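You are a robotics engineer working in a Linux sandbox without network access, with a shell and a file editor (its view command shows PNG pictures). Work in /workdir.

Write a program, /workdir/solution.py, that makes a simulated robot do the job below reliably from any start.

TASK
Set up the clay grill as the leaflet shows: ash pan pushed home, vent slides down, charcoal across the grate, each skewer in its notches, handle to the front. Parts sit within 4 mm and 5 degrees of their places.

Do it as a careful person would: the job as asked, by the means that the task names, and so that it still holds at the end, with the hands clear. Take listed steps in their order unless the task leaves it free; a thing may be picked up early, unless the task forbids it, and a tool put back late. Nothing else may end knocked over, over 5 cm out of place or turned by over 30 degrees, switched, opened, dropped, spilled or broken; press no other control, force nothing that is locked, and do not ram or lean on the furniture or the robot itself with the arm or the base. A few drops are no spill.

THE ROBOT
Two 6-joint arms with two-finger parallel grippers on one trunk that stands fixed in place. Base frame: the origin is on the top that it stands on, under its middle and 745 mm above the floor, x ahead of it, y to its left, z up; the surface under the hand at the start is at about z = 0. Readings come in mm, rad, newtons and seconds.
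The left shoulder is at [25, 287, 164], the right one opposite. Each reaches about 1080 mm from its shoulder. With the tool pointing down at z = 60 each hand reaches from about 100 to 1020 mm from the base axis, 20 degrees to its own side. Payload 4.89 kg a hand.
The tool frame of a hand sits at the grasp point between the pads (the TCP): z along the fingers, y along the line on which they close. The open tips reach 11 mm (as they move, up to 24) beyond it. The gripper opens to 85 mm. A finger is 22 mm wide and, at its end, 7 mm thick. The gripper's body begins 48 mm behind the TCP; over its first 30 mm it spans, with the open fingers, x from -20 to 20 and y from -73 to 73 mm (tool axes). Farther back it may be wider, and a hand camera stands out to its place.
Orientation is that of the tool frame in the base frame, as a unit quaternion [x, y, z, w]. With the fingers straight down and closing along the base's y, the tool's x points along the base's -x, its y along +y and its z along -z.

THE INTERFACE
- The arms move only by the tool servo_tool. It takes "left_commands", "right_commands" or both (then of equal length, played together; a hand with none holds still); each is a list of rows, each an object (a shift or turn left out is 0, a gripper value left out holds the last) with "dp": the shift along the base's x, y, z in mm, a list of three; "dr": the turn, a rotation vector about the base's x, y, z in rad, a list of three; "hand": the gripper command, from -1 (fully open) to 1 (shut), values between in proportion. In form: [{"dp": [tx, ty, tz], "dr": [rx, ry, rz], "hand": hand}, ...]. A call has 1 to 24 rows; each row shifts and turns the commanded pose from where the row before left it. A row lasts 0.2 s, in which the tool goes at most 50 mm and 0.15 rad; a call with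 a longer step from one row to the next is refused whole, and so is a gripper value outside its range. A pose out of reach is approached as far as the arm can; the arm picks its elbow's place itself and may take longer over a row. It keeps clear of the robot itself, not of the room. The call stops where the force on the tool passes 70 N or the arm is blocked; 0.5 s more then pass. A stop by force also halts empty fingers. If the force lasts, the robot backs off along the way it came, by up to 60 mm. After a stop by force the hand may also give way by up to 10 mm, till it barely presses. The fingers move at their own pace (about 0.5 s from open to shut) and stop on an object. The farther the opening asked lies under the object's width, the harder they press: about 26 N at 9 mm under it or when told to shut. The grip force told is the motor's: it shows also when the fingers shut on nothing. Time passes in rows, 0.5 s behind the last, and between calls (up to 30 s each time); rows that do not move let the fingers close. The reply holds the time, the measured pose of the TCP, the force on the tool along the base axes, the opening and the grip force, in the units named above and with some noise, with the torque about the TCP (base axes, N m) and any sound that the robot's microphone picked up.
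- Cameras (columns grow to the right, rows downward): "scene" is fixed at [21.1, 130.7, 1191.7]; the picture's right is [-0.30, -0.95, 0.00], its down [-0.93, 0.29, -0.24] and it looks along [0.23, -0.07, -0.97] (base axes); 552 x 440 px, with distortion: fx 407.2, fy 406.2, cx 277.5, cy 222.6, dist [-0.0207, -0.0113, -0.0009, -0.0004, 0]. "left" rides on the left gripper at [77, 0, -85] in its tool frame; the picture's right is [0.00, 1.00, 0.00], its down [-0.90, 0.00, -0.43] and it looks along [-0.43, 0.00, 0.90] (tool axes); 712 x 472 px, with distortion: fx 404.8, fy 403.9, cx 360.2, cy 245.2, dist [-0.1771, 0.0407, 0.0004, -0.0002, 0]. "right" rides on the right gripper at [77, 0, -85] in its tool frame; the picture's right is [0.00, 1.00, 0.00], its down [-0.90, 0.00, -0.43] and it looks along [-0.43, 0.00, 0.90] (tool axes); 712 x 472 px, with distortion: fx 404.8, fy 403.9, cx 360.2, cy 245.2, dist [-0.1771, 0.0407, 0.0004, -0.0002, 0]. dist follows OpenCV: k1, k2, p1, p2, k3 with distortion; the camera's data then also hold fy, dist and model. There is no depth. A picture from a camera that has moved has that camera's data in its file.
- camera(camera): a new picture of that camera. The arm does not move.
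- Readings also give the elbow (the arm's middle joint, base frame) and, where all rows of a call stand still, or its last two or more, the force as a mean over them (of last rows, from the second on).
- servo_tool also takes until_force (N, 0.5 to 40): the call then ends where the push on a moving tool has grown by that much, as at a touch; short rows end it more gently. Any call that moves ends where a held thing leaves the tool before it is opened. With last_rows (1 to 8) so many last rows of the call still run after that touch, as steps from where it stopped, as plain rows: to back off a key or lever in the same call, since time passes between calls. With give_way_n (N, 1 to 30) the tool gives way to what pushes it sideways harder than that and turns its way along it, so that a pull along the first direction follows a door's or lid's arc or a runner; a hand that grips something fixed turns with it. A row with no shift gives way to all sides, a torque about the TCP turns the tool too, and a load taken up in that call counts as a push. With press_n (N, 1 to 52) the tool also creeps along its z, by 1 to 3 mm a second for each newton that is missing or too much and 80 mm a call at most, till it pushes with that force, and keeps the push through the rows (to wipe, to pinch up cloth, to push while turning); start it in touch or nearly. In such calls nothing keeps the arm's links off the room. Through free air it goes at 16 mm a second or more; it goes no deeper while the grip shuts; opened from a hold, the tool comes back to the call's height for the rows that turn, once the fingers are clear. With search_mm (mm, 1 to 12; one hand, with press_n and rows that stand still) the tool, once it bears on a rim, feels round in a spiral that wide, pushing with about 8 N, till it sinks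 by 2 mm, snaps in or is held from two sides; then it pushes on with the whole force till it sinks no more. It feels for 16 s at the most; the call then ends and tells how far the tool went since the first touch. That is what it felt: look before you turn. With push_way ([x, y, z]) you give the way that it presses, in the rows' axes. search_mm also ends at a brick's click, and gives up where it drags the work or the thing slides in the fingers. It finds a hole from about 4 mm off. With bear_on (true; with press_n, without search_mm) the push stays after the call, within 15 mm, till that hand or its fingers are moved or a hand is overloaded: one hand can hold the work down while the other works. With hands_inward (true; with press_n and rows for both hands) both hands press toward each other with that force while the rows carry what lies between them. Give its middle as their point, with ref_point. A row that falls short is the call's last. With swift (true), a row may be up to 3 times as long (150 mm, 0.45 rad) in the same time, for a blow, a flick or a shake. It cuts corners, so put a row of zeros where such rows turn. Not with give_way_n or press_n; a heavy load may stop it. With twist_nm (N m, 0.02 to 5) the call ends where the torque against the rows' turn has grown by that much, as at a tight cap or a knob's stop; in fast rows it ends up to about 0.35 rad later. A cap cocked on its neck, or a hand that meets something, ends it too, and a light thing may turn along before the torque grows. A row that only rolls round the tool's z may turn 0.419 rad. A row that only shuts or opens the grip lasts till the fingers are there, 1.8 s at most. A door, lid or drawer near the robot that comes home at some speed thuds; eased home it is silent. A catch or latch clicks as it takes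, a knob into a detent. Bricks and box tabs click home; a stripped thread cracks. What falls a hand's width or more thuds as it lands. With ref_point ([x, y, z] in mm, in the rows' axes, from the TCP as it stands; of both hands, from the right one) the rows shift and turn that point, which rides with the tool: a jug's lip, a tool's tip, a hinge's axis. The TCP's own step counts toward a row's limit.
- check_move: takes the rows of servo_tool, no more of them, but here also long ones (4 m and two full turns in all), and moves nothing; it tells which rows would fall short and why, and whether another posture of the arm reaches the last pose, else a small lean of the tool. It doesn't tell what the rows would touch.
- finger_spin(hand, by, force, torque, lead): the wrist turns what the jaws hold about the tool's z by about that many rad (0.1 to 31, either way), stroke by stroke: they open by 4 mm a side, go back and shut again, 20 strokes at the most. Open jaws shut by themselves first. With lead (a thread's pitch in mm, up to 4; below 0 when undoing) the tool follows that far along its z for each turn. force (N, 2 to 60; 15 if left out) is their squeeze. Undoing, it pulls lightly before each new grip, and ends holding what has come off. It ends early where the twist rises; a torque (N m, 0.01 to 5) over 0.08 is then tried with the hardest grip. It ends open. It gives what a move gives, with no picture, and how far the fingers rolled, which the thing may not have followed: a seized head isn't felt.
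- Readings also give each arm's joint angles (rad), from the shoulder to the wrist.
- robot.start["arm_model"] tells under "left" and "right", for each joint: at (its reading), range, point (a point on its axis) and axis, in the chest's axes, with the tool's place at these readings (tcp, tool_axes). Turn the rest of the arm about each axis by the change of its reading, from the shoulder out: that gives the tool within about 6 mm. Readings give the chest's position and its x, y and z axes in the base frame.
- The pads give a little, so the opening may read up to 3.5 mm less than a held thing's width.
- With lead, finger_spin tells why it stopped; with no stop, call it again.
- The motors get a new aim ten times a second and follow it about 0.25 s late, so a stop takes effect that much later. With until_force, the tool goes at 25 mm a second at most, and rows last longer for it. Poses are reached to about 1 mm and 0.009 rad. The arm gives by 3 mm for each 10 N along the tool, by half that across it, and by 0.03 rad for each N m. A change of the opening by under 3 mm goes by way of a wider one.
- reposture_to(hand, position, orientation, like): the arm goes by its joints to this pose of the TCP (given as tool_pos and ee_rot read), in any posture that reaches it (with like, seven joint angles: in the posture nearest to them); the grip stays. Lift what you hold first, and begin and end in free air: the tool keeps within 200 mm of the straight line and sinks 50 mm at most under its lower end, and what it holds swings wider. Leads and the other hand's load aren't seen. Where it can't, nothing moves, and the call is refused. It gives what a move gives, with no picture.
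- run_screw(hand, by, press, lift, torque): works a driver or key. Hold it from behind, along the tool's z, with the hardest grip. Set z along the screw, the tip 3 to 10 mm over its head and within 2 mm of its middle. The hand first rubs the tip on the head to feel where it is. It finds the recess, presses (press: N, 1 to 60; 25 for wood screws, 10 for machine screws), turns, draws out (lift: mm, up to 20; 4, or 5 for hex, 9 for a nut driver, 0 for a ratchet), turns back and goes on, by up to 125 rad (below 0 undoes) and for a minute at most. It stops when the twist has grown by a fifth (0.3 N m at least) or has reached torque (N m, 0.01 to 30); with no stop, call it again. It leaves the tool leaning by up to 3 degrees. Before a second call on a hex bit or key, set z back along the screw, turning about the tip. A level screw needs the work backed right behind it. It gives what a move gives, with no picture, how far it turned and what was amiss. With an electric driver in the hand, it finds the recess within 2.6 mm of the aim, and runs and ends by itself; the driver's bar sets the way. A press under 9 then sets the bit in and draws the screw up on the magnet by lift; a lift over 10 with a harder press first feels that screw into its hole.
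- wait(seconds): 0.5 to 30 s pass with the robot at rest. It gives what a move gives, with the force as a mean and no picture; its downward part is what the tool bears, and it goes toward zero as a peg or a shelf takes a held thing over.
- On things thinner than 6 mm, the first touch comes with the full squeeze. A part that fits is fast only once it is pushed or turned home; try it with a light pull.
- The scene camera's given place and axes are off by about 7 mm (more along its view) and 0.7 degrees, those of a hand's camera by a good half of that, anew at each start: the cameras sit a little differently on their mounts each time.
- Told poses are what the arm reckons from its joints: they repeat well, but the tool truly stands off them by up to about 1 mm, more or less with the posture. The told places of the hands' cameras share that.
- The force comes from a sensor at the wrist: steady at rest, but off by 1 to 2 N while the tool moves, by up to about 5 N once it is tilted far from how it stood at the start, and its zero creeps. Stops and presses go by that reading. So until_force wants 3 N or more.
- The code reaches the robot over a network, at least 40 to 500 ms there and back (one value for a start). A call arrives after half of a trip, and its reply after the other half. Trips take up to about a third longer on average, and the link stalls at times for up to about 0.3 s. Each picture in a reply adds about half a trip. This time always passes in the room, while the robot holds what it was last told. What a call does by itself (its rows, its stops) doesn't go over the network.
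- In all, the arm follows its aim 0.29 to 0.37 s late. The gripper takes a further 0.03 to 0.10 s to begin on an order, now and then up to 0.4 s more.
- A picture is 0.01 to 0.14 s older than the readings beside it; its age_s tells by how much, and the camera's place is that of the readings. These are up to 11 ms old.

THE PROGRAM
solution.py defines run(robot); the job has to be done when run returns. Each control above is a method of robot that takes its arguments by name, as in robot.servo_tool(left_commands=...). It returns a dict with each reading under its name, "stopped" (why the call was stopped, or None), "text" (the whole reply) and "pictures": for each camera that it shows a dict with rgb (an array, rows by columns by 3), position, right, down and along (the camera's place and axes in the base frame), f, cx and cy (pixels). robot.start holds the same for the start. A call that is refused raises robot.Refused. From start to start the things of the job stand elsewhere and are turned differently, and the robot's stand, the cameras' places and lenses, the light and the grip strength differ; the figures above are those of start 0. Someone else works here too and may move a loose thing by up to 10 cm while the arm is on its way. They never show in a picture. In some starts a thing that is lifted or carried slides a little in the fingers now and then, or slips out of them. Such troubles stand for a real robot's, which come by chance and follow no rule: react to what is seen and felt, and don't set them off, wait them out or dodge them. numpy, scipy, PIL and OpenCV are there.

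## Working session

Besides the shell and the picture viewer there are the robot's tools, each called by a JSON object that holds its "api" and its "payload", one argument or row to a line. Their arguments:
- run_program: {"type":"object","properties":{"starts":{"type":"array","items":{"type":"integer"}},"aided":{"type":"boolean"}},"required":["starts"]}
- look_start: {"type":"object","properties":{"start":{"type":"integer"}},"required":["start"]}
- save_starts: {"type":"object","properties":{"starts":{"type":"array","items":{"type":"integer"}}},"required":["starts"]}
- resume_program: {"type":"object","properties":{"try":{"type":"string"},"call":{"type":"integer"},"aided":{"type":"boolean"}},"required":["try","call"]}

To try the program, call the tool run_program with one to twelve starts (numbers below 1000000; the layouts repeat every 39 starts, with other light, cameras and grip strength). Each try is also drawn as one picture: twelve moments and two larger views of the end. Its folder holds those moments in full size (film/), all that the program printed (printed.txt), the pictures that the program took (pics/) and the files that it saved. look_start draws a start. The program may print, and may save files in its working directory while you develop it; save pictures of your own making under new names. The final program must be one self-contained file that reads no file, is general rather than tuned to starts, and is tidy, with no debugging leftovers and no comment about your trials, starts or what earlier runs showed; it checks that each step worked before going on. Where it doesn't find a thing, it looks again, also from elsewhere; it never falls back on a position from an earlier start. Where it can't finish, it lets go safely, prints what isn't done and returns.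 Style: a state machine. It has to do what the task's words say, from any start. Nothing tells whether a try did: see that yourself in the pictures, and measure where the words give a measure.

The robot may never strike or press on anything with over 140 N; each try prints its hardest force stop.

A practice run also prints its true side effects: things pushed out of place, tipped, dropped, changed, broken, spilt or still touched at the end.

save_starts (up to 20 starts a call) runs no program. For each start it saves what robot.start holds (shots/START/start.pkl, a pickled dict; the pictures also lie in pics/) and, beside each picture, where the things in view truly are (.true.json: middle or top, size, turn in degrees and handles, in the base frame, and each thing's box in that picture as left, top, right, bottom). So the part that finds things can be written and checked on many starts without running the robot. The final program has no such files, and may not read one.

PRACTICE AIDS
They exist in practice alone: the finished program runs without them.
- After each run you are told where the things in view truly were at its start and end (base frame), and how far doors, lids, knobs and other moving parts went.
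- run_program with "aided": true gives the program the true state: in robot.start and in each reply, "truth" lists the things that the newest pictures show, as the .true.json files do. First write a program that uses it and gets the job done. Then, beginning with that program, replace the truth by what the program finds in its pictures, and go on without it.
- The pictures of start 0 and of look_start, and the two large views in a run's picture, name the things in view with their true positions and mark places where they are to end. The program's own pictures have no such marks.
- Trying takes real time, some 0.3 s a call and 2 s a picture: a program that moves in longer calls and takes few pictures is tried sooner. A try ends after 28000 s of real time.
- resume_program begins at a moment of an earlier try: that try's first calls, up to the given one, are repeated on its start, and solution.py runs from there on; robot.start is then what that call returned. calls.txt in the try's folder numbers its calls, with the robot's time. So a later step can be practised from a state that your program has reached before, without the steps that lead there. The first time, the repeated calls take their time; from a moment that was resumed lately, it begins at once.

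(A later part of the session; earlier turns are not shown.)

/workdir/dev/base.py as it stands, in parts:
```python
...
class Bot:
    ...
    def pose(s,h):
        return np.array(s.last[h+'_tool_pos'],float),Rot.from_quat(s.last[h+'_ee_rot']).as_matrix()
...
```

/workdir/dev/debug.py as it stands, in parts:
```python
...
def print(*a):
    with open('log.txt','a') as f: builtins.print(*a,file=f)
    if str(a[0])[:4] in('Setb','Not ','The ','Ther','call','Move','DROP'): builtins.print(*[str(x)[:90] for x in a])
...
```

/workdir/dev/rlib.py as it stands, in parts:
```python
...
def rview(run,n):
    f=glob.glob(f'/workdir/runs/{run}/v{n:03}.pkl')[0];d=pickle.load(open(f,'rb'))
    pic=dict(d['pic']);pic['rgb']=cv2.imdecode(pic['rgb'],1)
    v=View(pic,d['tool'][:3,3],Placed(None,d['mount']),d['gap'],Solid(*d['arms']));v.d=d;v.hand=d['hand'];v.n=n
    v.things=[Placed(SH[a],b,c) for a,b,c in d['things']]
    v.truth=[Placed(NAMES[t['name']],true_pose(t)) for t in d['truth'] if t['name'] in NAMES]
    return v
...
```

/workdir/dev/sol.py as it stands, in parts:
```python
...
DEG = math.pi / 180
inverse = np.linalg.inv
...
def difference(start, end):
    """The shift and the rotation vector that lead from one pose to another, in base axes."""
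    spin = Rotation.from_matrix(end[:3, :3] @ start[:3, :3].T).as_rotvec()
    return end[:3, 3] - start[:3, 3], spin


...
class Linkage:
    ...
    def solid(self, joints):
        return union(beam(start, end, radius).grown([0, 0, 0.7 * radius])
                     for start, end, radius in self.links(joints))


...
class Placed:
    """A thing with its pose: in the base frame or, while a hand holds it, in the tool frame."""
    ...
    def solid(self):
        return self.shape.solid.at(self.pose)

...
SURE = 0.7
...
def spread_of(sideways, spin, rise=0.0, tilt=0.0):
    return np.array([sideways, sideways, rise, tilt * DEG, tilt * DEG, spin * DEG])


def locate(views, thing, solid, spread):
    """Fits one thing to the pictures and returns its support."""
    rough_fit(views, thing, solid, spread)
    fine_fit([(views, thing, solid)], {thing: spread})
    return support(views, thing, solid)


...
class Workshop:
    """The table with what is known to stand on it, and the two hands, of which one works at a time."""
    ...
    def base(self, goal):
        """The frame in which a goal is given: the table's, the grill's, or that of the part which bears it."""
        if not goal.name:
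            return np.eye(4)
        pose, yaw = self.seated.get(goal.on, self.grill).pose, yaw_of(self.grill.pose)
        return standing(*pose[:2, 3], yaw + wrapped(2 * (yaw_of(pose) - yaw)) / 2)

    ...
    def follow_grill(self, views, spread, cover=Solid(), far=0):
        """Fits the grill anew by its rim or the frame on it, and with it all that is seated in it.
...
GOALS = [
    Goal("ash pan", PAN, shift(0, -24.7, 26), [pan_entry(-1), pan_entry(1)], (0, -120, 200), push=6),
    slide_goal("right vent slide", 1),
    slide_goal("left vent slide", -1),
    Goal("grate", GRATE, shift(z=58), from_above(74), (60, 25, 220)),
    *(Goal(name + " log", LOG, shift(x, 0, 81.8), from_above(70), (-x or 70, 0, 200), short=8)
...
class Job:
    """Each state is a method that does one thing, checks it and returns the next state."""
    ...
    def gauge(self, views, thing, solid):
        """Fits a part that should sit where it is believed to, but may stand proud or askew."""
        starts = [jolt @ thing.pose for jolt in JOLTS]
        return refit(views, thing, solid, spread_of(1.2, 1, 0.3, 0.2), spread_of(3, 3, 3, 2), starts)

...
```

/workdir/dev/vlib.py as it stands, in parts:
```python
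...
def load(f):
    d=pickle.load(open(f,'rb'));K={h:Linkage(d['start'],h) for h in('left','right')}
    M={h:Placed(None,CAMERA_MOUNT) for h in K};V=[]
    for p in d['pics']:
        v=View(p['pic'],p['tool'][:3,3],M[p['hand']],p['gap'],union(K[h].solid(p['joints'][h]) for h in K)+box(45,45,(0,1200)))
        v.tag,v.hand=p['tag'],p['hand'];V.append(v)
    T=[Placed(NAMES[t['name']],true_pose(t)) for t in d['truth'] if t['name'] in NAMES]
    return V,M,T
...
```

```bash
cd /workdir; cat dev/src/40_hand.py; cat dev/src/20_shapes.py
```

```text
# ------------------------------------------------------------------------------ moving a hand

MARGIN = 18.0


class Setback(Exception):
    """A step has not gone as planned; the job may still go on."""


class Hand:
    """One arm with its gripper and its camera."""

    def __init__(self, robot, name):
        self.robot, self.name = robot, name
        self.arm = Linkage(robot.start, name)
        self.mount = Placed(None, CAMERA_MOUNT)
        self.load, self.held_gap = None, 0.0
        self.read(robot.start)
        self.aim = self.pose

    def read(self, reply):
        self.pose = shift(*reply[self.name + "_tool_pos"])
        self.pose[:3, :3] = Rotation.from_quat(reply[self.name + "_ee_rot"]).as_matrix()
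        self.joints = joint_angles(reply, self.name)
        self.gap = reply[self.name + "_finger_gap"]
        self.squeeze = reply[self.name + "_grasp_force"]

    def send(self, rows, **options):
        reply = self.robot.servo_tool(**{self.name + "_commands": rows}, **options)
        self.read(reply)
        return reply["stopped"]

    def follow(self, path, step=40.0, spin=0.12, **options):
        """Goes through the poses. Returns why it stopped short of the last, or None."""
        poses = [self.aim]
        for goal in path:
            start = poses[-1]
            distance, angle = apart(start, goal)
            count = max(1, math.ceil(distance / step), math.ceil(angle / spin))
            poses += [between(start, goal, (i + 1) / count) for i in range(count)]
        for first in range(0, len(poses) - 1, 24):
            part = poses[first:first + 25]
            steps = [difference(*pair) for pair in zip(part, part[1:])]
            stop = self.send([{"dp": dp.tolist(), "dr": dr.tolist()} for dp, dr in steps], **options)
            distance, angle = apart(self.pose, part[-1])
            if stop or distance > 6 or angle > 0.06:
                self.aim = self.pose
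                return stop or "the arm fell short"
            self.aim = part[-1]
        return None

    def move(self, path, **options):
        """Goes through the poses, where nothing should be in the way."""
        stop = self.follow(path, **options)
        if stop:
            raise Setback(f"the {self.name} hand stopped on its way: {stop}")
        step, spin = difference(self.aim, self.pose)
        aim = turn(spin * (np.abs(spin) > 0.009), 1) @ self.aim
        aim[:3, 3] = self.aim[:3, 3] + step * (np.abs(step) > 1.0)
        self.aim = aim

    def feel_to(self, path, step, target):
        """Goes through the poses slowly, and no farther than to a touch."""
        if self.follow(path, step=step, until_force=7) and apart(self.pose, path[-1])[0] > 3:
            raise Setback(f"the fingers have met something before {target}")

    def set_gap(self, gap):
        self.send([{"hand": float(np.clip(1 - 2 * gap / FULL_GAP, -1, 1))}])

    def pinch(self, width):
        """Closes the fingers on soft food, just so far that they hold it without a dent."""
        for gap in width - np.arange(0.8, 3.4, 0.5):
            self.set_gap(gap + 6)
            self.set_gap(gap)
            if self.squeeze > 2.4:
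                break

    def is_at(self, joints):
        return np.abs(joints - self.joints).max() < 0.1

    def holds(self):
        """Whether the fingers press on something between them."""
        return self.gap > 1 and self.squeeze > 0.6

    def balls(self, joints):
        hand = moved_balls(self.arm.tool(joints), bulk_of(hand_balls(FULL_GAP)))
        return np.vstack(self.arm.balls(joints) + [hand])


class Space:
    """What an arm has to keep clear of: the things in the room, the other arm and itself."""

    def __init__(self, arm, solid, other, gaps, load=None):
        self.arm, self.solid, self.other, self.load = arm, solid, other, load
        self.hand = np.vstack([hand_balls(gap) for gap in gaps])

    def clearance(self, tool):
        """The free room in mm at a tool pose. The robot won't come as near to itself as to things."""
        joints = self.arm.solve(tool)
        if joints is None:
            return -math.inf
        shoulder, upper, fore, wrist = self.arm.balls(joints)
        hand = moved_balls(tool, self.hand)
        bulk, links, root = bulk_of(hand), np.r_[upper, fore, wrist], np.r_[shoulder, upper]
        own = [ball_gap(bulk, upper) - 38, ball_gap(bulk, shoulder) - 20, ball_gap(wrist, root) - 36]
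        if self.other is not None:
            own.append(ball_gap(np.r_[links, bulk], self.other) - 45)
            root = np.r_[root, self.other]
        free = [2 * min(own) + 2, 400 * self.arm.slack(joints), self.solid.gap(hand), self.solid.gap(links) - 10]
        if self.load is not None:
            load = moved_balls(tool, self.load)
            free += [self.solid.gap(load), ball_gap(load, root) - 5]
        return min(free)

    def least(self, poses, floor=0.0):
        """The least free room at some tool poses; it stops at the first that is under a floor."""
        room = math.inf
        for pose in poses:
            room = min(room, self.clearance(pose))
            if room < floor:
                break
        return room

    def passes(self, path, margin):
        """Whether the arm can follow the poses in one posture, and with that much room."""
        joints = [self.arm.solve(pose) for pose in path]
        if any(angles is None for angles in joints) or np.abs(np.diff(joints, axis=0)).max() > 0.7:
            return False
        return self.least(path[::-4] + path, margin) >= margin

    def route(self, start, end):
        """A clear way between two tool poses, as a list of legs, or None."""
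        return self.low_route(start, end) or self.winding_route(start, end)

    def low_route(self, start, end):
        """The lowest clear way that goes up, round the arm's column and down."""
        base = self.arm.base
        tight = [min(self.clearance(pose) - 1, 6) for pose in (start, end)]
        for rise, radius in itertools.product((None, 0, 25, 60, 110, 180), (0, 340, 420)):
            height = -math.inf if rise is None else max(start[2, 3], end[2, 3]) + rise
            ends = [raised(pose, base, height, radius) for pose in (start, end)]
            legs = [straight(start, ends[0]), straight(ends[1], end)]
            if not all(len(leg) == 1 or self.passes(leg, room) for leg, room in zip(legs, tight)):
                continue
            for middle in swings(base, *ends):
                if self.passes(middle, MARGIN):
                    return [leg[1:] for leg in (legs[0], middle, legs[1]) if len(leg) > 1]
        return None

    def winding_route(self, start, end):
        """A way where two trees of joint moves meet, grown at random from its two ends."""
        ends = [self.arm.solve(pose) for pose in (start, end)]
        if any(joints is None for joints in ends):
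            return None
        rooms = [min(self.clearance(pose) - 1, 6) for pose in (start, end)]

        def free(joints):
            need = min(MARGIN, *(room + 50 * stride(joints, own) for room, own in zip(rooms, ends)))
            return self.clearance(self.arm.tool(joints)) >= need

        def advance(tree, aim):
            way = min(tree, key=lambda way: stride(way[-1], aim))
            steps = list(itertools.takewhile(free, joint_line(way[-1], aim)))
            tree += [way + [joints] for joints in steps[::-6]]
            return way + steps[-1:]

        random = np.random.default_rng(0)
        trees = [[ends[0]]], [[ends[1]]]
        for attempt in range(300):
            side, aim = attempt % 2, ends[0] + random.random() * (ends[1] - ends[0])
            aim += random.normal((0, -0.2, -0.1, -0.3, 0, 0), (0.5, 0.25, 0.35, 0.2, 0.2, 1.2))
            aim[3] = aim[1] + aim[2] + random.normal(0, 0.3)
            first = advance(trees[side], aim)
            second = advance(trees[1 - side], first[-1])
            if stride(first[-1], second[-1]) < 1e-6:
                way = (first + second[-2::-1])[::1 - 2 * side]
                legs = []
                while len(way) > 1:
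                    skip = next((i for i in range(len(way) - 1, 1, -1)
                                 if all(map(free, joint_line(way[0], way[i])))), 1)
                    legs.append([self.arm.tool(joints) for joints in joint_line(way[0], way[skip])])
                    way = way[skip:]
                return legs + [[end]]
        return None


def stride(first, second):
    """How far apart two sets of joint angles are, with the wrist counting less."""
    return float(np.linalg.norm((first - second) * (1, 1, 0.8, 0.45, 0.35, 0.3)))


def joint_line(start, end):
    return np.linspace(start, end, math.ceil(stride(start, end) / 0.033) + 1)[1:]


def raised(pose, base, height, radius):
    """A pose brought up to a height and out to a distance from the arm's column."""
    out = pose[:2, 3] - base[:2]
    out = unit(out) * max(0.0, radius - np.linalg.norm(out))
    return shift(*out, max(0.0, height - pose[2, 3])) @ pose


def straight(start, end, step=20.0):
    count = math.ceil(apart(start, end)[0] / step - 1e-6)
    return [start] + [between(start, end, (i + 1) / count) for i in range(count)]


def stepwise(poses, step):
    """Poses at most a step apart on the way through some others."""
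    return poses[:1] + [pose for pair in zip(poses, poses[1:]) for pose in straight(*pair, step)[1:]]


def twist_of(tool):
    x, y, z, w = Rotation.from_matrix((tool @ DOWN)[:3, :3]).as_quat()
    return wrapped(2 * math.atan2(z, w))


def swings(base, start, end):
    """Ways round the arm's column, with the tool turning either way; a level load stays level."""
    polar = np.array([(math.hypot(*out[:2]), math.atan2(out[1], out[0]), out[2])
                      for out in (start[:3, 3] - base, end[:3, 3] - base)])
    twists = twist_of(start), twist_of(end)
    leans = [turn(Z, -twist) @ pose for twist, pose in zip(twists, (start, end))]
    reach, heading, height = polar[1] - polar[0]
    length = math.hypot(reach, heading * polar[:, 0].max(), height)
    short = wrapped(twists[1] - twists[0])
    for spin in (short, short - math.copysign(2 * math.pi, short)):
        count = max(1, math.ceil(length / 28), math.ceil((abs(spin) + apart(*leans)[1]) / 0.115))
        path = []
        for share in np.linspace(0, 1, count + 1):
            far, way, high = polar[0] + share * (polar[1] - polar[0])
            pose = turn(Z, twists[0] + share * spin) @ between(*leans, share)
            pose[:3, 3] = base + (far * math.cos(way), far * math.sin(way), high)
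            path.append(pose)
        yield path


# --------------------------------------------------------------------------- the things' shapes

# Ranges of brightness, redness and greenness, as logarithms and against the table's wood.
TINTS = {
    "white": ((0.45, 9), (-0.8, -0.35), (-0.15, 0.1)),
    "paper": ((-0.2, 0.8), (-0.7, -0.3), (-0.15, 0.1)),
    "steel": ((-0.3, 0.8), (-0.8, -0.42), (-0.15, 0.1)),
    "iron": ((-0.7, -0.05), (-0.8, -0.33), (-0.15, 0.1)),
    "black": ((-9, -0.55), (-1.0, -0.22), (-0.2, 0.1)),
    "blue": ((-0.8, 0.5), (-9, -0.85), (-0.2, 0.1)),
    "green": ((-0.3, 9), (-0.6, 0.0), (0.19, 9)),
    "brown": ((-0.7, 0.3), (0.19, 9), (-0.3, 0.0)),
    "red": ((-9, 9), (0.1, 9), (-9, -0.2)),
    "wood": ((-0.55, 0.4), (-0.15, 0.15), (-0.08, 0.08)),
}
TINT_BLUR = np.array([0.2, 0.15, 0.08])


def loop(points):
    return list(zip(points, points[1:] + points[:1]))


def tops(solid):
    """The edges round the top faces of a solid's boxes."""
    return [edge for i, edge in enumerate(solid.edges()) if i % 12 in (3, 4, 7, 10)]


def marks(edges, spacing, weight=1.0, radius=0.0, outline_only=False):
    """Rows of point, direction, length stood for, weight, signed radius and the outline flag."""
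    rows = []
    for start, end in np.array(edges, float).reshape(-1, 2, 3):
        length = np.linalg.norm(end - start)
        count = max(1, round(length / spacing) - 1)
        rows += [[*(start + (end - start) * (i + 1) / (count + 1)), *unit(end - start),
                  length / (count + 1), weight, radius, outline_only] for i in range(count)]
    return np.array(rows).reshape(-1, 10)


def rod_marks(start, end, radius, spacing):
    return np.vstack([marks([(start, end)], spacing, radius=side * radius) for side in (-1, 1)])


def ball_marks(centre, radius):
    return np.array([[*centre, math.sin(a), math.cos(a), 0, 3, 1, side * radius, False]
                     for a in np.linspace(-1, 1, 9) for side in (-1, 1)])


class Shape:
    """A kind of thing: its bulk, the edges that pictures show of it and its look from above.

    The look is a height, the size of a chart's cell and a list of patches: tint, weight, boxes.
    """

    def __init__(self, name, solid, look, creases=(), outline=1.0, spacing=4.0, extra=(),
                 height=0.0, symmetry=1):
        self.name, self.solid, self.look, self.height = name, solid, look, height
        self.turns = [turn(Z, 2 * math.pi * i / symmetry) for i in range(symmetry)]
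        rows = [marks(creases, spacing), *extra]
        if outline:
            rows.append(marks(solid.edges(), spacing, outline, outline_only=True))
        self.marks = np.vstack(rows)
        self.core = solid.grown(-0.4)
        self.balls = np.pad(solid.skin(11.0), ((0, 0), (0, 1)))
        self.radius = np.linalg.norm(self.balls[:, :2], axis=1).max()

    def skin(self):
        """Like the balls, but so dense that a skewer's stick can't pass between them."""
        return np.pad(self.solid.skin(4.0), ((0, 0), (0, 1)))

    def edges_seen(self, eye):
        """The rows of the marks that an eye sees, with round things brought to their outline."""
        rows = self.marks.copy()
        aside = unit(np.cross(rows[:, 3:6], rows[:, :3] - eye))
        rows[:, :3] += rows[:, 8:9] * aside
        keep = (rows[:, 8] != 0) | ~self.core.crossed(eye, rows[:, :3])
        unsure = keep & (rows[:, 9] > 0)
        left, right = (self.solid.crossed(eye, rows[unsure, :3] + side * aside[unsure], 9.0)
                       for side in (-0.3, 0.3))
        keep[unsure] = left != right
        return rows[keep]


def ring(outer_x, outer_y, inner_x, inner_y, z):
    return doubled(box(outer_x, (inner_y, outer_y), z) + box((inner_x, outer_x), inner_y, z))


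def make_grill():
    walls = ring(125, 67.5, 107, 49.5, (12, 115))
    inside = box(107, 49.5, (12, 26)) + doubled(box((77, 107), 49.5, (26, 58)))
    rails = doubled(union(box((125, 133), y, (26.5, top)) for y, top in ((20, 30), ((20, 30), 70), ((-30, -20), 70))))
    rim = marks(tops(box(125, 67.5, (0, 115))), 4, outline_only=True)
    look = 115, 4, [("white", 0.7, ring(125, 67.5, 107, 49.5, 1)), ("black", 0.3, box(100, 42, 1))]
    return Shape("grill", walls + inside + rails, look, tops(box(106.6, 49.3, (0, 114))), outline=0,
                 extra=[rim], symmetry=2)


def make_leaflet():
    foot, top, back = (0, -96.5, 0), (0, 96.5, 265), (0, 96.5, 0)
    solid = beam(foot, top, 210, 1) + beam(foot, back, 210, 1) + beam(top, back, 210, 1)
    corners, beside = (box(x, (-96.5, -60), 1) + box(-x, (-96.5, -60), 1)
                       for x in np.array([(170, 210), (220, 250)]))
    look = 12, 5, [("paper", 0.6, box(210, (-96.5, -70), 1)), ("paper", 0.3, corners),
                   ("wood", 0.4, box(210, (-118, -104), 1)), ("wood", 0.3, beside)]
    sheet = loop([(-210, -96.5, 1.5), (210, -96.5, 1.5), (210, 94.5, 264), (-210, 94.5, 264)])
    borders = [((x, -96.5, 1.5), (x, 94.5, 264)) for x in (-199, 199)]
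    return Shape("leaflet", solid, look, sheet + borders, outline=0, spacing=6)


def make_dish():
    solid = box(80, 90, (0, 5)) + ring(82.5, 92.5, 77, 87, (0, 11))
    sides = [edge for sign in (-1, 1) for edge in (((82.5 * sign, -78, 10), (82.5 * sign, 78, 10)),
                                                  ((-68, 92.5 * sign, 10), (68, 92.5 * sign, 10)))]
    return Shape("dish", solid, (8, 4, [("blue", 1, box(80, 90, 1))]), sides, outline=0, symmetry=2)


def make_pan():
    tray, front = box(75, (-43, 72), (0, 16)), box(80, (-45.8, -42.8), (0, 30))
    tab = box(3.8, (-71.7, -45.8), (5, 27))
    walls = [box((72, 75), (-43, 72), (0, 16)), box((-75, -72), (-43, 72), (0, 16)),
             box(75, (69, 72), (0, 16)), box(75, (-43, 72), (0, 3))]
    rim = [edge for x, y in ((75, 72), (72, 69))
           for edge in loop([(-x, -43, 16), (-x, y, 16), (x, y, 16), (x, -43, 16)])[:3]]
    look = 16, 3, [("steel", 0.85, tray), ("black", 0.15, tab)]
    return Shape("ash pan", union(walls) + front + tab, look, rim + tops(front), outline=0.4, spacing=3)


def make_slide():
    plate, tab = box((-15, -12), 25, (0, 44)), box((-12, 15), 5, (0, 33))
    look = 36, 1.5, [("steel", 1, tab + box((-15.5, -11.5), 25, 1))]
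    return Shape("vent slide", plate + tab, look, tops(plate + tab), outline=0.35, spacing=2)


def make_grate():
    plate, ribs = box(105, 48, (0, 6)), doubled(box((31, 35), 25, (6, 22)))
    slots = union(box((x - 2.6, x + 2.6), 33.5, (0, 6)) for x in (-88, -66, -44, -16, 0, 16, 44, 66, 88))
    return Shape("grate", plate + ribs, (6, 3, [("iron", 1, plate)]), tops(slots), symmetry=2)


def make_log():
    solid = union(box(10.3, 42, 17.8).at(turn(Y, i * math.pi / 3)) for i in range(3))
    ends = [[(20.6 * math.cos(a), y, 20.6 * math.sin(a)) for a in np.arange(6) * math.pi / 3] for y in (-42, 42)]
    edges = marks([*loop(ends[0]), *loop(ends[1]), *zip(*ends)], 3, outline_only=True)
    look = 20, 3, [("black", 1, box(20, 42, 1))]
    return Shape("log", solid, look, outline=0, extra=[edges], height=17.8, symmetry=2)


def make_frame():
    plate = ring(129, 71.5, 107, 49.5, (12, 16))
    skirt = ring(129, 71.5, 126.5, 69, (0, 12))
    pockets = union(box((108, 127), (y - 9.6, y + 9.6), (16, 25)) for y in (-55, 55))
    look = 12, 3, [("black", 1, plate)]
    return Shape("rim frame", plate + skirt + doubled(pockets), look, symmetry=2)


def make_bar():
    ticks = -123, -72.7, -59.3, -6.7, 6.7, 59.3, 72.7, 123
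    teeth = union(box(ticks[i:i + 2], 6, (9, 16)) for i in range(0, 8, 2))
    look = 16, 2, [("steel", 1, box(123, 6, 1))]
    return Shape("notched bar", box(123, 6, (0, 9)) + teeth, look, tops(teeth), outline=0.3,
                 spacing=2.5, symmetry=2)


def make_skewer(name, tint, radius, beaded):
    food = box(radius, 39, radius)
    rows = [rod_marks((0, -105, 0), (0, -41, 0), 2, 3), rod_marks((0, 41, 0), (0, 64, 0), 2, 3),
            marks([((-2, -105, 0), (2, -105, 0))], 1)]
    if beaded:
        rows += [ball_marks((0, y, 0), radius) for y in (-26, 0, 26)]
        plan = union(box(*sizes, 1).at(shift(y=y)) for y in (-26, 0, 26) for sizes in ((12, 6), (7, 12)))
    else:
        rows += [marks([((-6, side * y, z), (6, side * y, z))], 2, radius=side * bend)
                 for side in (-1, 1) for y, z, bend in ((36.5, 8, 2.5), (13, 10, 0))]
        rows.append(rod_marks((0, -39, 0), (0, 39, 0), radius, 3))
        plan = food
    solid = food.grown([-1, 0, -1]) + box(2, (-105, 72), 2)
    return Shape(name + " skewer", solid, (radius + 4, 2, [(tint, 1, plan)]), outline=0, extra=rows,
                 height=radius)


GRILL, LEAFLET, DISH, PAN, SLIDE = make_grill(), make_leaflet(), make_dish(), make_pan(), make_slide()
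GRATE, LOG, FRAME, BAR = make_grate(), make_log(), make_frame(), make_bar()
DUMPLING = make_skewer("dumpling", "white", 13, True)
LEEK = make_skewer("leek", "green", 11, False)
MEATBALL = make_skewer("meatball", "brown", 13, True)
SKEWERS = DUMPLING, LEEK, MEATBALL
SEAL = np.array([41, -67.5, 79])
```

```bash
cd /workdir/dev; cat vlib.py | head -40; cat ed.py; ls ../runs | tail -40 | tr '\n' ' '; sed -n 1,60p ../runs/031_start11/log.txt | cut -c1-200
```

```text
import pickle,glob,time,sys
from sol import *
np.set_printoptions(precision=2,suppress=True,linewidth=170)
NAMES={'clay grill':GRILL,'ash pan':PAN,'fire grate':GRATE,'charcoal log':LOG,'rim frame':FRAME,'notched bar':BAR,'vent slide':SLIDE,'dumpling skewer':DUMPLING,'leek skewer':LEEK,'meatball skewer':MEATBALL,'square dish':DISH,'leaflet':LEAFLET}
def true_pose(t):
    s=NAMES[t['name']];P=standing(*t['centre'][:2],t['yaw']*DEG,t['foot_top_z'][0]+s.height)
    return P@shift(y=16.5) if 'skewer' in t['name'] else P
def load(f):
    d=pickle.load(open(f,'rb'));K={h:Linkage(d['start'],h) for h in('left','right')}
    M={h:Placed(None,CAMERA_MOUNT) for h in K};V=[]
    for p in d['pics']:
        v=View(p['pic'],p['tool'][:3,3],M[p['hand']],p['gap'],union(K[h].solid(p['joints'][h]) for h in K)+box(45,45,(0,1200)))
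        v.tag,v.hand=p['tag'],p['hand'];V.append(v)
    T=[Placed(NAMES[t['name']],true_pose(t)) for t in d['truth'] if t['name'] in NAMES]
    return V,M,T
def overlay(v,things,sc=1.0,crop=None,gamma=0.7):
    im=v.rgb[:,:,::-1];im=(255*(im/np.percentile(im,99.5)).clip(0,1)**gamma).astype(np.uint8);im=cv2.resize(im,None,fx=sc,fy=sc,interpolation=cv2.INTER_CUBIC)
    for t in things:
        for tr in traces([v],t,union(o.solid() for o in things if o is not t and not o.held)):
            m,trust=tr.nearest(np.zeros(len(tr.weights)),1.3)
            for u,k in zip((tr.pixels+0.5)*sc-0.5,trust): cv2.circle(im,(int(round(u[0])),int(round(u[1]))),1 if sc>1.4 else 0,(0,255,0) if k>0.35 else (0,0,255),-1)
    im=im[::-1,::-1]
    if crop: im=im[int(crop[1]*sc):int(crop[3]*sc),int(crop[0]*sc):int(crop[2]*sc)]
    return im.copy()
def err(t,ref):
    best=None
    for S in t.shape.turns:
        d,r=difference(ref.pose,t.pose@S)
        if best is None or np.linalg.norm(r)<np.linalg.norm(best[1]): best=(d,r)
    return np.r_[best[0],best[1]/DEG]
def calibrate(V,M,g0):
    G={}
    for h in M:
        W=[v for v in V if v.hand==h];pads=Placed(PADS,np.eye(4),True)
        rough_fit(W[:3],pads,Solid(),np.array([2.5,2.5,3,0,0,0]));M[h].correct(np.r_[-pads.pose[:3,3],0,0,0]);pads.pose=np.eye(4)
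        g=Placed(GRILL,g0.pose);rough_fit(W,g,Solid(),spread_of(4,2))
        fine_fit([(W,g,Solid()),(W[-1:],pads,Solid())],{g:spread_of(5,2,0.3),M[h]:spread_of(3,.4,3,.4)},(4,2.5,1.6,1,1))
        G[h]=g
    return G
def edge_offsets(items,width=2.0,show=10):
def sub(p,*pairs):
    s=open(p).read()
    for a,b in pairs:
        assert s.count(a)==1,(p,a,s.count(a))
        s=s.replace(a,b)
    open(p,'w').write(s)
def between(p,a,b,new):
    s=open(p).read();i=s.index(a);j=s.index(b,i) if b else len(s)
    open(p,'w').write(s[:i]+new+s[j:])
017_start6 017_start8 018_start0 018_start19 018_start2 018_start3 018_start35 018_start37 018_start38 018_start6 019_start0 019_start19 019_start23 019_start29 019_start3 019_start37 019_start38 019_start9 020_start23 021_start23 022_start23 023_start23 024_start23 025_start23 026_start23 026_start29 026_start32 026_start38 026_start7 026_start9 027_start29 028_start29 029_start29 030_start29 031_start10 031_start11 031_start13 031_start14 031_start16 031_start17     fit v[1, 2, 3, 4, 5, 6, 7, 8, 9, 10, 11, 12, 13, 14] leaflet s=0.55 last=[0.38, 112.07] d=[-0.3  3.   0. ] r=[ 0.   0.  -0.9] vs truth [ 0.8  1.  -0.7] yaw 0.3 tilt 0.0/0
   found [('rim fr', 390, 450, 72), ('ash pa', 271, 80, 161), ('grate', 194, 327, 92), ('log', 222, -113, 69), ('log', 266, -262, 119), ('log', 195, -381, 150), ('notche', 568, 260, 84), ('notche', 60
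[34 t=79] PLAN ash pan at [270.8  79.7   0. ] -> ash pan right lean 30 x [-0.   0.9  0.5] open 29.6 cost 4.1 cpu 2.6
    fit v[15] ash pan s=0.92 last=[0.92, 403.53] d=[0.5 0.1 0.1] r=[ 0.  0. -0.] vs truth [ 0.2 -0.4  0.1] yaw -0.5 tilt 0.0/0
    fit v[15, 16] ash pan s=0.91 last=[0.9, 285.11] d=[0.1 0.1 1. ] r=[0. 0. 0.] vs truth [ 0.3 -0.3  1.1] yaw -0.4 tilt 0.0/0
    gap 8.0 24.0
    fit v[17] ash pan held s=0.91 last=[0.91, 305.07] d=[-0.4  0.2  0.5] r=[ 0.1 -0.1  0. ] vs truth [0.9 0.2 1.3] yaw 0.1 tilt 0.1/0
    fit v[17] grill s=0.00 last=[0.0, 0.0] d=[0. 0. 0.] r=[0. 0. 0.] vs truth [-0.2  0.4  4.6] yaw 0.1 tilt 0.0/0
      stop: stopped in row 9 (right hand): touch [-0.5  0.3 -0.9] at [0.1 0.2 1.4] [-0.   0.1 -0. ] []
    seated off [0.1 0.2 1.4] [-0.   0.1 -0. ] squeeze 23.6 tries 0
    fit v[18, 19] grill s=0.89 last=[0.94, 148.65] d=[ 1.1 -0.   0. ] r=[0.  0.  0.1] vs truth [0.9 0.4 4.6] yaw 0.1 tilt 0.0/0
    fit v[18, 19] ash pan s=0.80 last=[0.72, 233.31] d=[-0.5  0.2  0.2] r=[ 0.  -0.3 -0.1] vs truth [0.8 0.6 0.2] yaw 0.0 tilt 0.3/0
    VERIFY ash pan [-0.3 -0.5  1.1] [ 0.3  0.  -0.1]
[64 t=177] PLAN vent slide at [ 459.8 -172.     0. ] -> right vent slide left lean 10 x [-1.   0.   0.2] open 28 cost 6.4 cpu 0.8
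    fit v[20] vent slide s=0.88 last=[0.88, 103.31] d=[-0.7  0.8  0.3] r=[ 0.  0. -0.] vs truth [0.1 0.8 0.3] yaw -0.4 tilt 0.0/0
    fit v[20, 21] vent slide s=0.86 last=[0.84, 103.46] d=[ 0.1  0.  -0.4] r=[ 0.  0. -0.] vs truth [ 0.2  0.9 -0.2] yaw -0.4 tilt 0.0/0
    gap 9.9 23.8
    fit v[22] vent slide held s=0.97 last=[0.97, 75.03] d=[-0.7  0.   0.6] r=[-0.  -0.2 -0. ] vs truth [0.2 0.7 0.3] yaw 0.6 tilt 0.4/0
    fit v[22] grill s=0.99 last=[0.99, 108.06] d=[-0.5 -0.   0. ] r=[ 0.   0.  -0.1] vs truth [0.4 0.4 4.6] yaw 0.0 tilt 0.0/0
      stop: stopped in row 9 (left hand): touch [-0.6  0.3  0.5] at [-0.5  0.4 -0.2] [ 0.1 -0.2 -0.3] []
    seated off [-0.5  0.4 -0.2] [ 0.1 -0.2 -0.3] squeeze 23.4 tries 0
    fit v[23, 24] grill s=0.79 last=[0.89, 215.98] d=[1.1 0.4 0. ] r=[ 0.   0.  -0.2] vs truth [1.5 0.8 4.6] yaw -0.2 tilt 0.0/0
    fit v[23, 24] vent slide s=0.73 last=[0.59, 64.99] d=[0.9 1.2 3.5] r=[ 0.2 -1.2 -1.1] vs truth [0.5 2.5 3.5] yaw -1.3 tilt 1.2/2
Setback: the right vent slide lies 4 mm and 2 degrees off its place
    fit v[25] grill s=1.00 last=[1.0, 317.86] d=[-1.6 -0.   0. ] r=[0.  0.  0.2] vs truth [-0.2  0.8  4.6] yaw 0.0 tilt 0.0/0
[95 t=246] sight_grill up to v25 [] []
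[95 t=246] PLAN vent slide at [ 331.3 -123.     0. ] -> left vent slide left lean 25 x [-0.9  0.   0.4] open 28 cost 3.0 cpu 1.6
    fit v[26] vent slide s=0.95 last=[0.95, 106.23] d=[ 0.3  0.7 -0.4] r=[ 0.   0.  -0.3] vs truth [ 0.6  0.7 -0.4] yaw -0.3 tilt 0.0/0
    fit v[26, 27] vent slide s=0.97 last=[0.96, 111.21] d=[ 0.  -0.1  0. ] r=[ 0.  0. -0.] vs truth [ 0.6  0.5 -0.4] yaw -0.3 tilt 0.0/0
    gap 9.9 23.7
    fit v[28] vent slide held s=0.85 last=[0.85, 86.74] d=[-0.3 -0.  -0.2] r=[-0.1  0.1 -0. ] vs truth [-0.9  0.8 -1.2] yaw 0.1 tilt 0.1/0
    fit v[28] grill s=0.99 last=[0.99, 105.69] d=[-0.2  0.2  0. ] r=[0. 0. 0.] vs truth [-0.4  1.   4.6] yaw 0.1 tilt 0.0/0
      stop: stopped in row 9 (left hand): touch [1.7 0.2 2. ] at [-0.6 -0.1 -1.2] [0.1 0.2 0.1] []
    seated off [-0.6 -0.1 -1.2] [0.1 0.2 0.1] squeeze 23.8 tries 0
    fit v[29, 30] grill s=0.86 last=[0.71, 116.57] d=[ 0.4 -0.   0. ] r=[0.  0.  0.1] vs truth [-0.   1.   4.6] yaw 0.1 tilt 0.0/0
    fit v[29, 30] vent slide s=0.89 last=[0.91, 90.06] d=[0.1 0.8 0.1] r=[-0.3  0.1 -0.2] vs truth [-0.2  1.4  0.1] yaw -0.1 tilt 0.3/1
    VERIFY left vent slide [-0.8  0.1  1. ] [-0.1 -0.3 -0.2]
[119 t=299] PLAN grate at [194.3 327.1   0. ] -> grate left lean 20 x [-0.  -0.9 -0.3] open 85 cost 5.6 cpu 0.4
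    fit v[31] grate s=0.96 last=[0.96, 424.79] d=[-0.1 -0.6 -0.2] r=[ 0.  0. -0.] vs truth [-0.8 -0.5 -0.2] yaw 0.1 tilt 0.0/0
    fit v[31, 32] grate s=0.92 last=[0.84, 403.91] d=[-0.   0.2  0.3] r=[ 0.  0. -0.] vs truth [-0.8 -0.3  0. ] yaw 0.1 tilt 0.0/0
    gap 69.9 23.3
    fit v[33] grate held s=0.89 last=[0.89, 337.95] d=[-0.   0.1 -0. ] r=[-0.2 -0.1  0.1] vs truth [-0.2  1.6 -0.2] yaw 0.4 tilt 0.1/0
    fit v[33] grill s=0.78 last=[0.78, 57.19] d=[ 0.2 -0.4  0. ] r=[ 0.   0.  -0.1] vs truth [0.2 0.6 4.6] yaw 0.1 tilt 0.0/0
      stop: stopped in row 9 (left hand): touch [ 0.4  0.9 -5.9] at [0.7 0.2 0.3] [-0.2  0.   0.4] []
    seated off [0.7 0.2 0.3] [-0.2  0.   0.4] squeeze 23.7 tries 0
    fit v[34, 35] grill s=0.88 last=[1.0, 288.75] d=[ 0.2 -0.1  0. ] r=[ 0.  0. -0.] vs truth [0.4 0.4 4.6] yaw 0.1 tilt 0.0/0
    fit v[34, 35] grate s=0.91 last=[0.91, 308.64] d=[ 0.1 -1.2 -0.2] r=[ 0.1 -0.2  0.5] vs truth [-0.5  0.3 -0.2] yaw 0.6 tilt 0.2/0
    VERIFY grate [1.2 0.1 0.7] [0.2 0.1 0.5]
[145 t=354] PLAN log at [ 222.  -113.    17.8] -> left log left lean 0 x [-0. -1. -0.] open 63 cost 5.5 cpu 3.0
    fit v[36] log s=0.99 last=[0.99, 132.92] d=[-0.3  0.7 -1.3] r=[0.  0.  0.2] vs truth [-0.3  0.7 -1.5] yaw -0.4 tilt 0.0/0
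    fit v[36, 37] log s=0.99 last=[0.99, 136.49] d=[-0.1  0.1 -0.2] r=[ 0.  0. -0.] vs truth [-0.3  0.8 -1.7] yaw -0.4 tilt 0.0/0
    gap 40.7 24.2
    fit v[38] log held s=0.82 last=[0.82, 84.02] d=[-0.2 -0.1 -0.9] r=[-0.   0.  -0.3] vs truth [-1.1  0.7 -0.8] yaw -0.1 tilt 0.4/0
    fit v[38] grill s=0.98 last=[0.98, 114.53] d=[-0.9  0.6  0. ] r=[ 0.   0.  -0.1] vs truth [-0.5  1.   4.6] yaw -0.0 tilt 0.0/0
    seated off [0.5 0.1 5.3] [ 0.   0.3 -0. ] squeeze 24.0 tries 0
    fit v[39, 40] grill s=1.00 last=[0.99, 220.39] d=[ 0.1 -0.3  0. ] r=[ 0.  0. -0.] vs truth [-0.4  0.7  4.6] yaw -0.0 tilt 0.0/0
    fit v[39, 40] log s=0.94 last=[0.97, 87.47] d=[ 0.7 -0.5 -0.2] r=[ 0.4 -0.2 -0.5] vs truth [-0.7  1.2 -0.4] yaw 0.5 tilt 0.4/0
    VERIFY left log [0.5 0.7 0.7] [ 0.2  0.4 -0.5]
[168 t=401] PLAN log at [ 266.1 -262.2   17.8] -> right log right lean 0 x [ 0.  1. -0.] open 63 cost 6.6 cpu 1.4
    fit v[41] log s=0.98 last=[0.98, 123.51] d=[ 0.1  0.  -0.7] r=[ 0.   0.  -0.2] vs truth [ 1.2 -0.2 -0.9] yaw 0.2 tilt 0.0/0
```

```bash
cd /workdir/dev; cat > w1.py <<'EOF'
"""offline replay of verify: flaw measure with and without anchoring"""
from rlib import *
import os
def anchor(shop,views,sp):
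    crown=shop.seated.get('rim frame',shop.grill);solid=shop.solid(crown)
    for v in views:
        c=Placed(crown.shape,crown.pose)
        f=locate([v],c,solid,sp)
        if f.share>SURE: v.tool=crown.pose@inverse(c.pose)@v.tool
R=[]
for run in sys.argv[2:]:
    st={int(f[-7:-4]):pickle.load(open(f,'rb'))['state'] for f in sorted(glob.glob(f'../runs/{run}/v*.pkl'))}
    for n in st:
        if st[n]=='verify' and st.get(n-1)!='verify':
            row=[]
            for sp in (None,spread_of(1,0.2,1,0.2),spread_of(1,0.3)):
                V=[rview(run,k) for k in (n,n+1) if st.get(k)=='verify'];v=V[0]
                shop=Workshop.__new__(Workshop);shop.things=v.things;shop.grill=v.things[0];shop.seated={k:v.things[i] for k,i in v.d['seated'].items()}
                goal=next(g for g in GOALS if g.name not in shop.seated);thing=v.things[-1]
                if thing.shape is not goal.shape: break
                goal=goal._replace(place=inverse(shop.base(goal))@thing.pose)
                shop.follow_grill(V,3)
                if sp is not None: anchor(shop,V,sp)
                thing.pose=shop.base(goal)@goal.place
                job=Job.__new__(Job);job.shop=shop
                f=job.gauge(V,thing,shop.solid(thing))
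                d,r=difference(goal.place,inverse(shop.base(goal))@thing.pose)
                row.append(np.r_[f.share,math.hypot(*d[:2]),d[2],np.linalg.norm(r)/DEG])
            if row: R.append((run,n,goal.name,np.array(row)))
pickle.dump(R,open(sys.argv[1],'wb'))
EOF
export OMP_NUM_THREADS=1 OPENBLAS_NUM_THREADS=1
time (python3 w1.py w1a.pkl 031_start10 031_start11 031_start13 026_start23 026_start29 026_start32 & python3 w1.py w1b.pkl 031_start14 031_start16 031_start17 026_start38 026_start7 026_start9; wait)
cat > w2.py <<'EOF'
import pickle,numpy as np
np.set_printoptions(precision=2,suppress=True,linewidth=170)
R=pickle.load(open('w1a.pkl','rb'))+pickle.load(open('w1b.pkl','rb'))
for key in ('pan','slide','grate','log','frame','bar','skewer'):
    A=np.array([r[3] for r in R if key in r[2]]);print(key,len(A))
    for k in range(A.shape[1]): print('   share min/mean',A[:,k,0].min().round(2),A[:,k,0].mean().round(2),'xy mean/max',A[:,k,1].mean().round(2),A[:,k,1].max().round(2),'z min/mean/max',np.array([A[:,k,2].min(),A[:,k,2].mean(),A[:,k,2].max()]),'ang',A[:,k,3].mean().round(2),A[:,k,3].max().round(2))
for r in R:
    if (np.abs(r[3][:,1:])>[2.3,2.3,3]).any() or (r[3][:,0]<0.62).any(): print(r[:3],r[3].ravel())
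EOF
python3 w2.py
```

```text
pan 12
   share min/mean 0.71 0.8 xy mean/max 0.99 2.45 z min/mean/max [-0.14  0.42  1.31] ang 0.29 0.58
   share min/mean 0.7 0.79 xy mean/max 1.17 1.97 z min/mean/max [-1.74  0.32  1.4 ] ang 0.49 1.15
   share min/mean 0.7 0.8 xy mean/max 0.99 2.07 z min/mean/max [-1.88  0.24  1.34] ang 0.38 0.76
slide 24
   share min/mean 0.66 0.86 xy mean/max 1.02 1.57 z min/mean/max [-4.92 -0.39  3.54] ang 0.42 2.06
   share min/mean 0.59 0.87 xy mean/max 1.04 2.46 z min/mean/max [-4.54 -1.18  0.91] ang 0.91 3.78
   share min/mean 0.61 0.86 xy mean/max 0.94 1.58 z min/mean/max [-3.36 -1.1   0.85] ang 0.77 3.06
grate 12
   share min/mean 0.75 0.89 xy mean/max 0.78 1.27 z min/mean/max [-0.24  0.16  0.93] ang 0.3 0.55
   share min/mean 0.81 0.9 xy mean/max 0.78 1.38 z min/mean/max [-0.29  0.39  1.23] ang 0.31 0.61
   share min/mean 0.82 0.89 xy mean/max 0.79 1.34 z min/mean/max [-0.17  0.23  1.12] ang 0.32 0.5
log 35
   share min/mean 0.69 0.92 xy mean/max 0.89 2.21 z min/mean/max [-0.83 -0.08  0.91] ang 0.47 2.01
   share min/mean 0.69 0.92 xy mean/max 0.92 2.24 z min/mean/max [-0.22  0.31  1.18] ang 0.5 2.07
   share min/mean 0.7 0.92 xy mean/max 0.93 2.22 z min/mean/max [-0.53  0.24  1.25] ang 0.46 1.98
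frame 11
   share min/mean 0.94 0.97 xy mean/max 1.05 2.03 z min/mean/max [-0.43  0.25  0.86] ang 0.24 0.52
   share min/mean 0.75 0.89 xy mean/max 1.0 2.0 z min/mean/max [-0.87  0.37  2.4 ] ang 0.51 0.9
   share min/mean 0.8 0.94 xy mean/max 0.81 1.65 z min/mean/max [-0.43  0.45  1.91] ang 0.45 1.1
bar 22
   share min/mean 0.7 0.91 xy mean/max 0.73 1.53 z min/mean/max [-0.6   0.24  0.96] ang 0.43 0.81
   share min/mean 0.63 0.83 xy mean/max 0.79 2.03 z min/mean/max [-1.23 -0.    1.93] ang 0.48 0.79
   share min/mean 0.7 0.88 xy mean/max 0.68 1.88 z min/mean/max [-1.02  0.09  0.94] ang 0.43 0.81
skewer 33
   share min/mean 0.86 0.94 xy mean/max 1.08 2.36 z min/mean/max [-0.96 -0.05  0.97] ang 0.23 0.54
   share min/mean 0.86 0.94 xy mean/max 1.05 2.3 z min/mean/max [-2.12 -0.35  1.87] ang 0.29 0.53
   share min/mean 0.88 0.94 xy mean/max 1.08 1.84 z min/mean/max [-1.53  0.11  1.77] ang 0.28 0.74
('031_start10', 28, 'left vent slide') [ 0.88  1.45  0.7   0.22  0.97  1.08 -4.54  1.79  0.97  1.58 -3.36  3.06]
('031_start10', 105, 'leek skewer') [ 0.95  2.36 -0.6   0.22  0.98  1.66 -0.24  0.23  0.98  1.05  1.42  0.36]
('031_start11', 23, 'right vent slide') [ 0.73  1.49  3.54  1.65  0.59  0.83  0.16  0.34  0.61  0.85 -0.02  0.5 ]
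('031_start11', 29, 'left vent slide') [ 0.89  0.81  0.05  0.4   0.98  0.98 -2.4   2.44  0.98  1.48 -2.54  2.92]
('031_start13', 70, 'rim frame') [0.96 0.81 0.86 0.12 0.96 0.78 2.4  0.21 0.97 0.71 1.91 0.36]
('026_start23', 26, 'right vent slide') [ 0.9   1.57 -3.17  0.46  0.9   1.29 -3.98  0.85  0.68  0.31 -0.39  0.17]
('026_start23', 31, 'left vent slide') [ 0.88  1.19  0.31  0.35  0.96  1.3  -2.56  3.01  0.96  1.04 -2.73  2.69]
('026_start32', 29, 'left vent slide') [ 0.9   0.93  0.28  0.32  0.9   0.77 -0.37  0.36  0.95  0.77 -3.26  2.26]
('031_start14', 18, 'ash pan') [ 0.89  2.45  0.37  0.28  0.83  1.48 -1.27  0.36  0.92  2.07  0.57  0.35]
('031_start16', 28, 'left vent slide') [ 0.89  1.47  0.09  0.21  0.98  2.46 -2.69  3.78  0.9   1.52 -0.15  0.24]
('031_start17', 23, 'right vent slide') [ 0.9   1.06 -0.62  0.14  0.95  1.16 -2.33  2.83  0.94  0.9  -1.34  0.13]
('031_start17', 28, 'left vent slide') [ 0.91  1.11  0.67  0.27  0.92  1.19 -1.34  0.41  0.96  0.36 -2.37  1.53]
('026_start7', 33, 'right vent slide') [ 0.72  1.08 -4.92  2.06  0.62  1.2  -1.4   0.22  0.62  0.9  -1.14  0.1 ]
real	2m27.620s
user	4m32.538s
sys	0m3.923s
```

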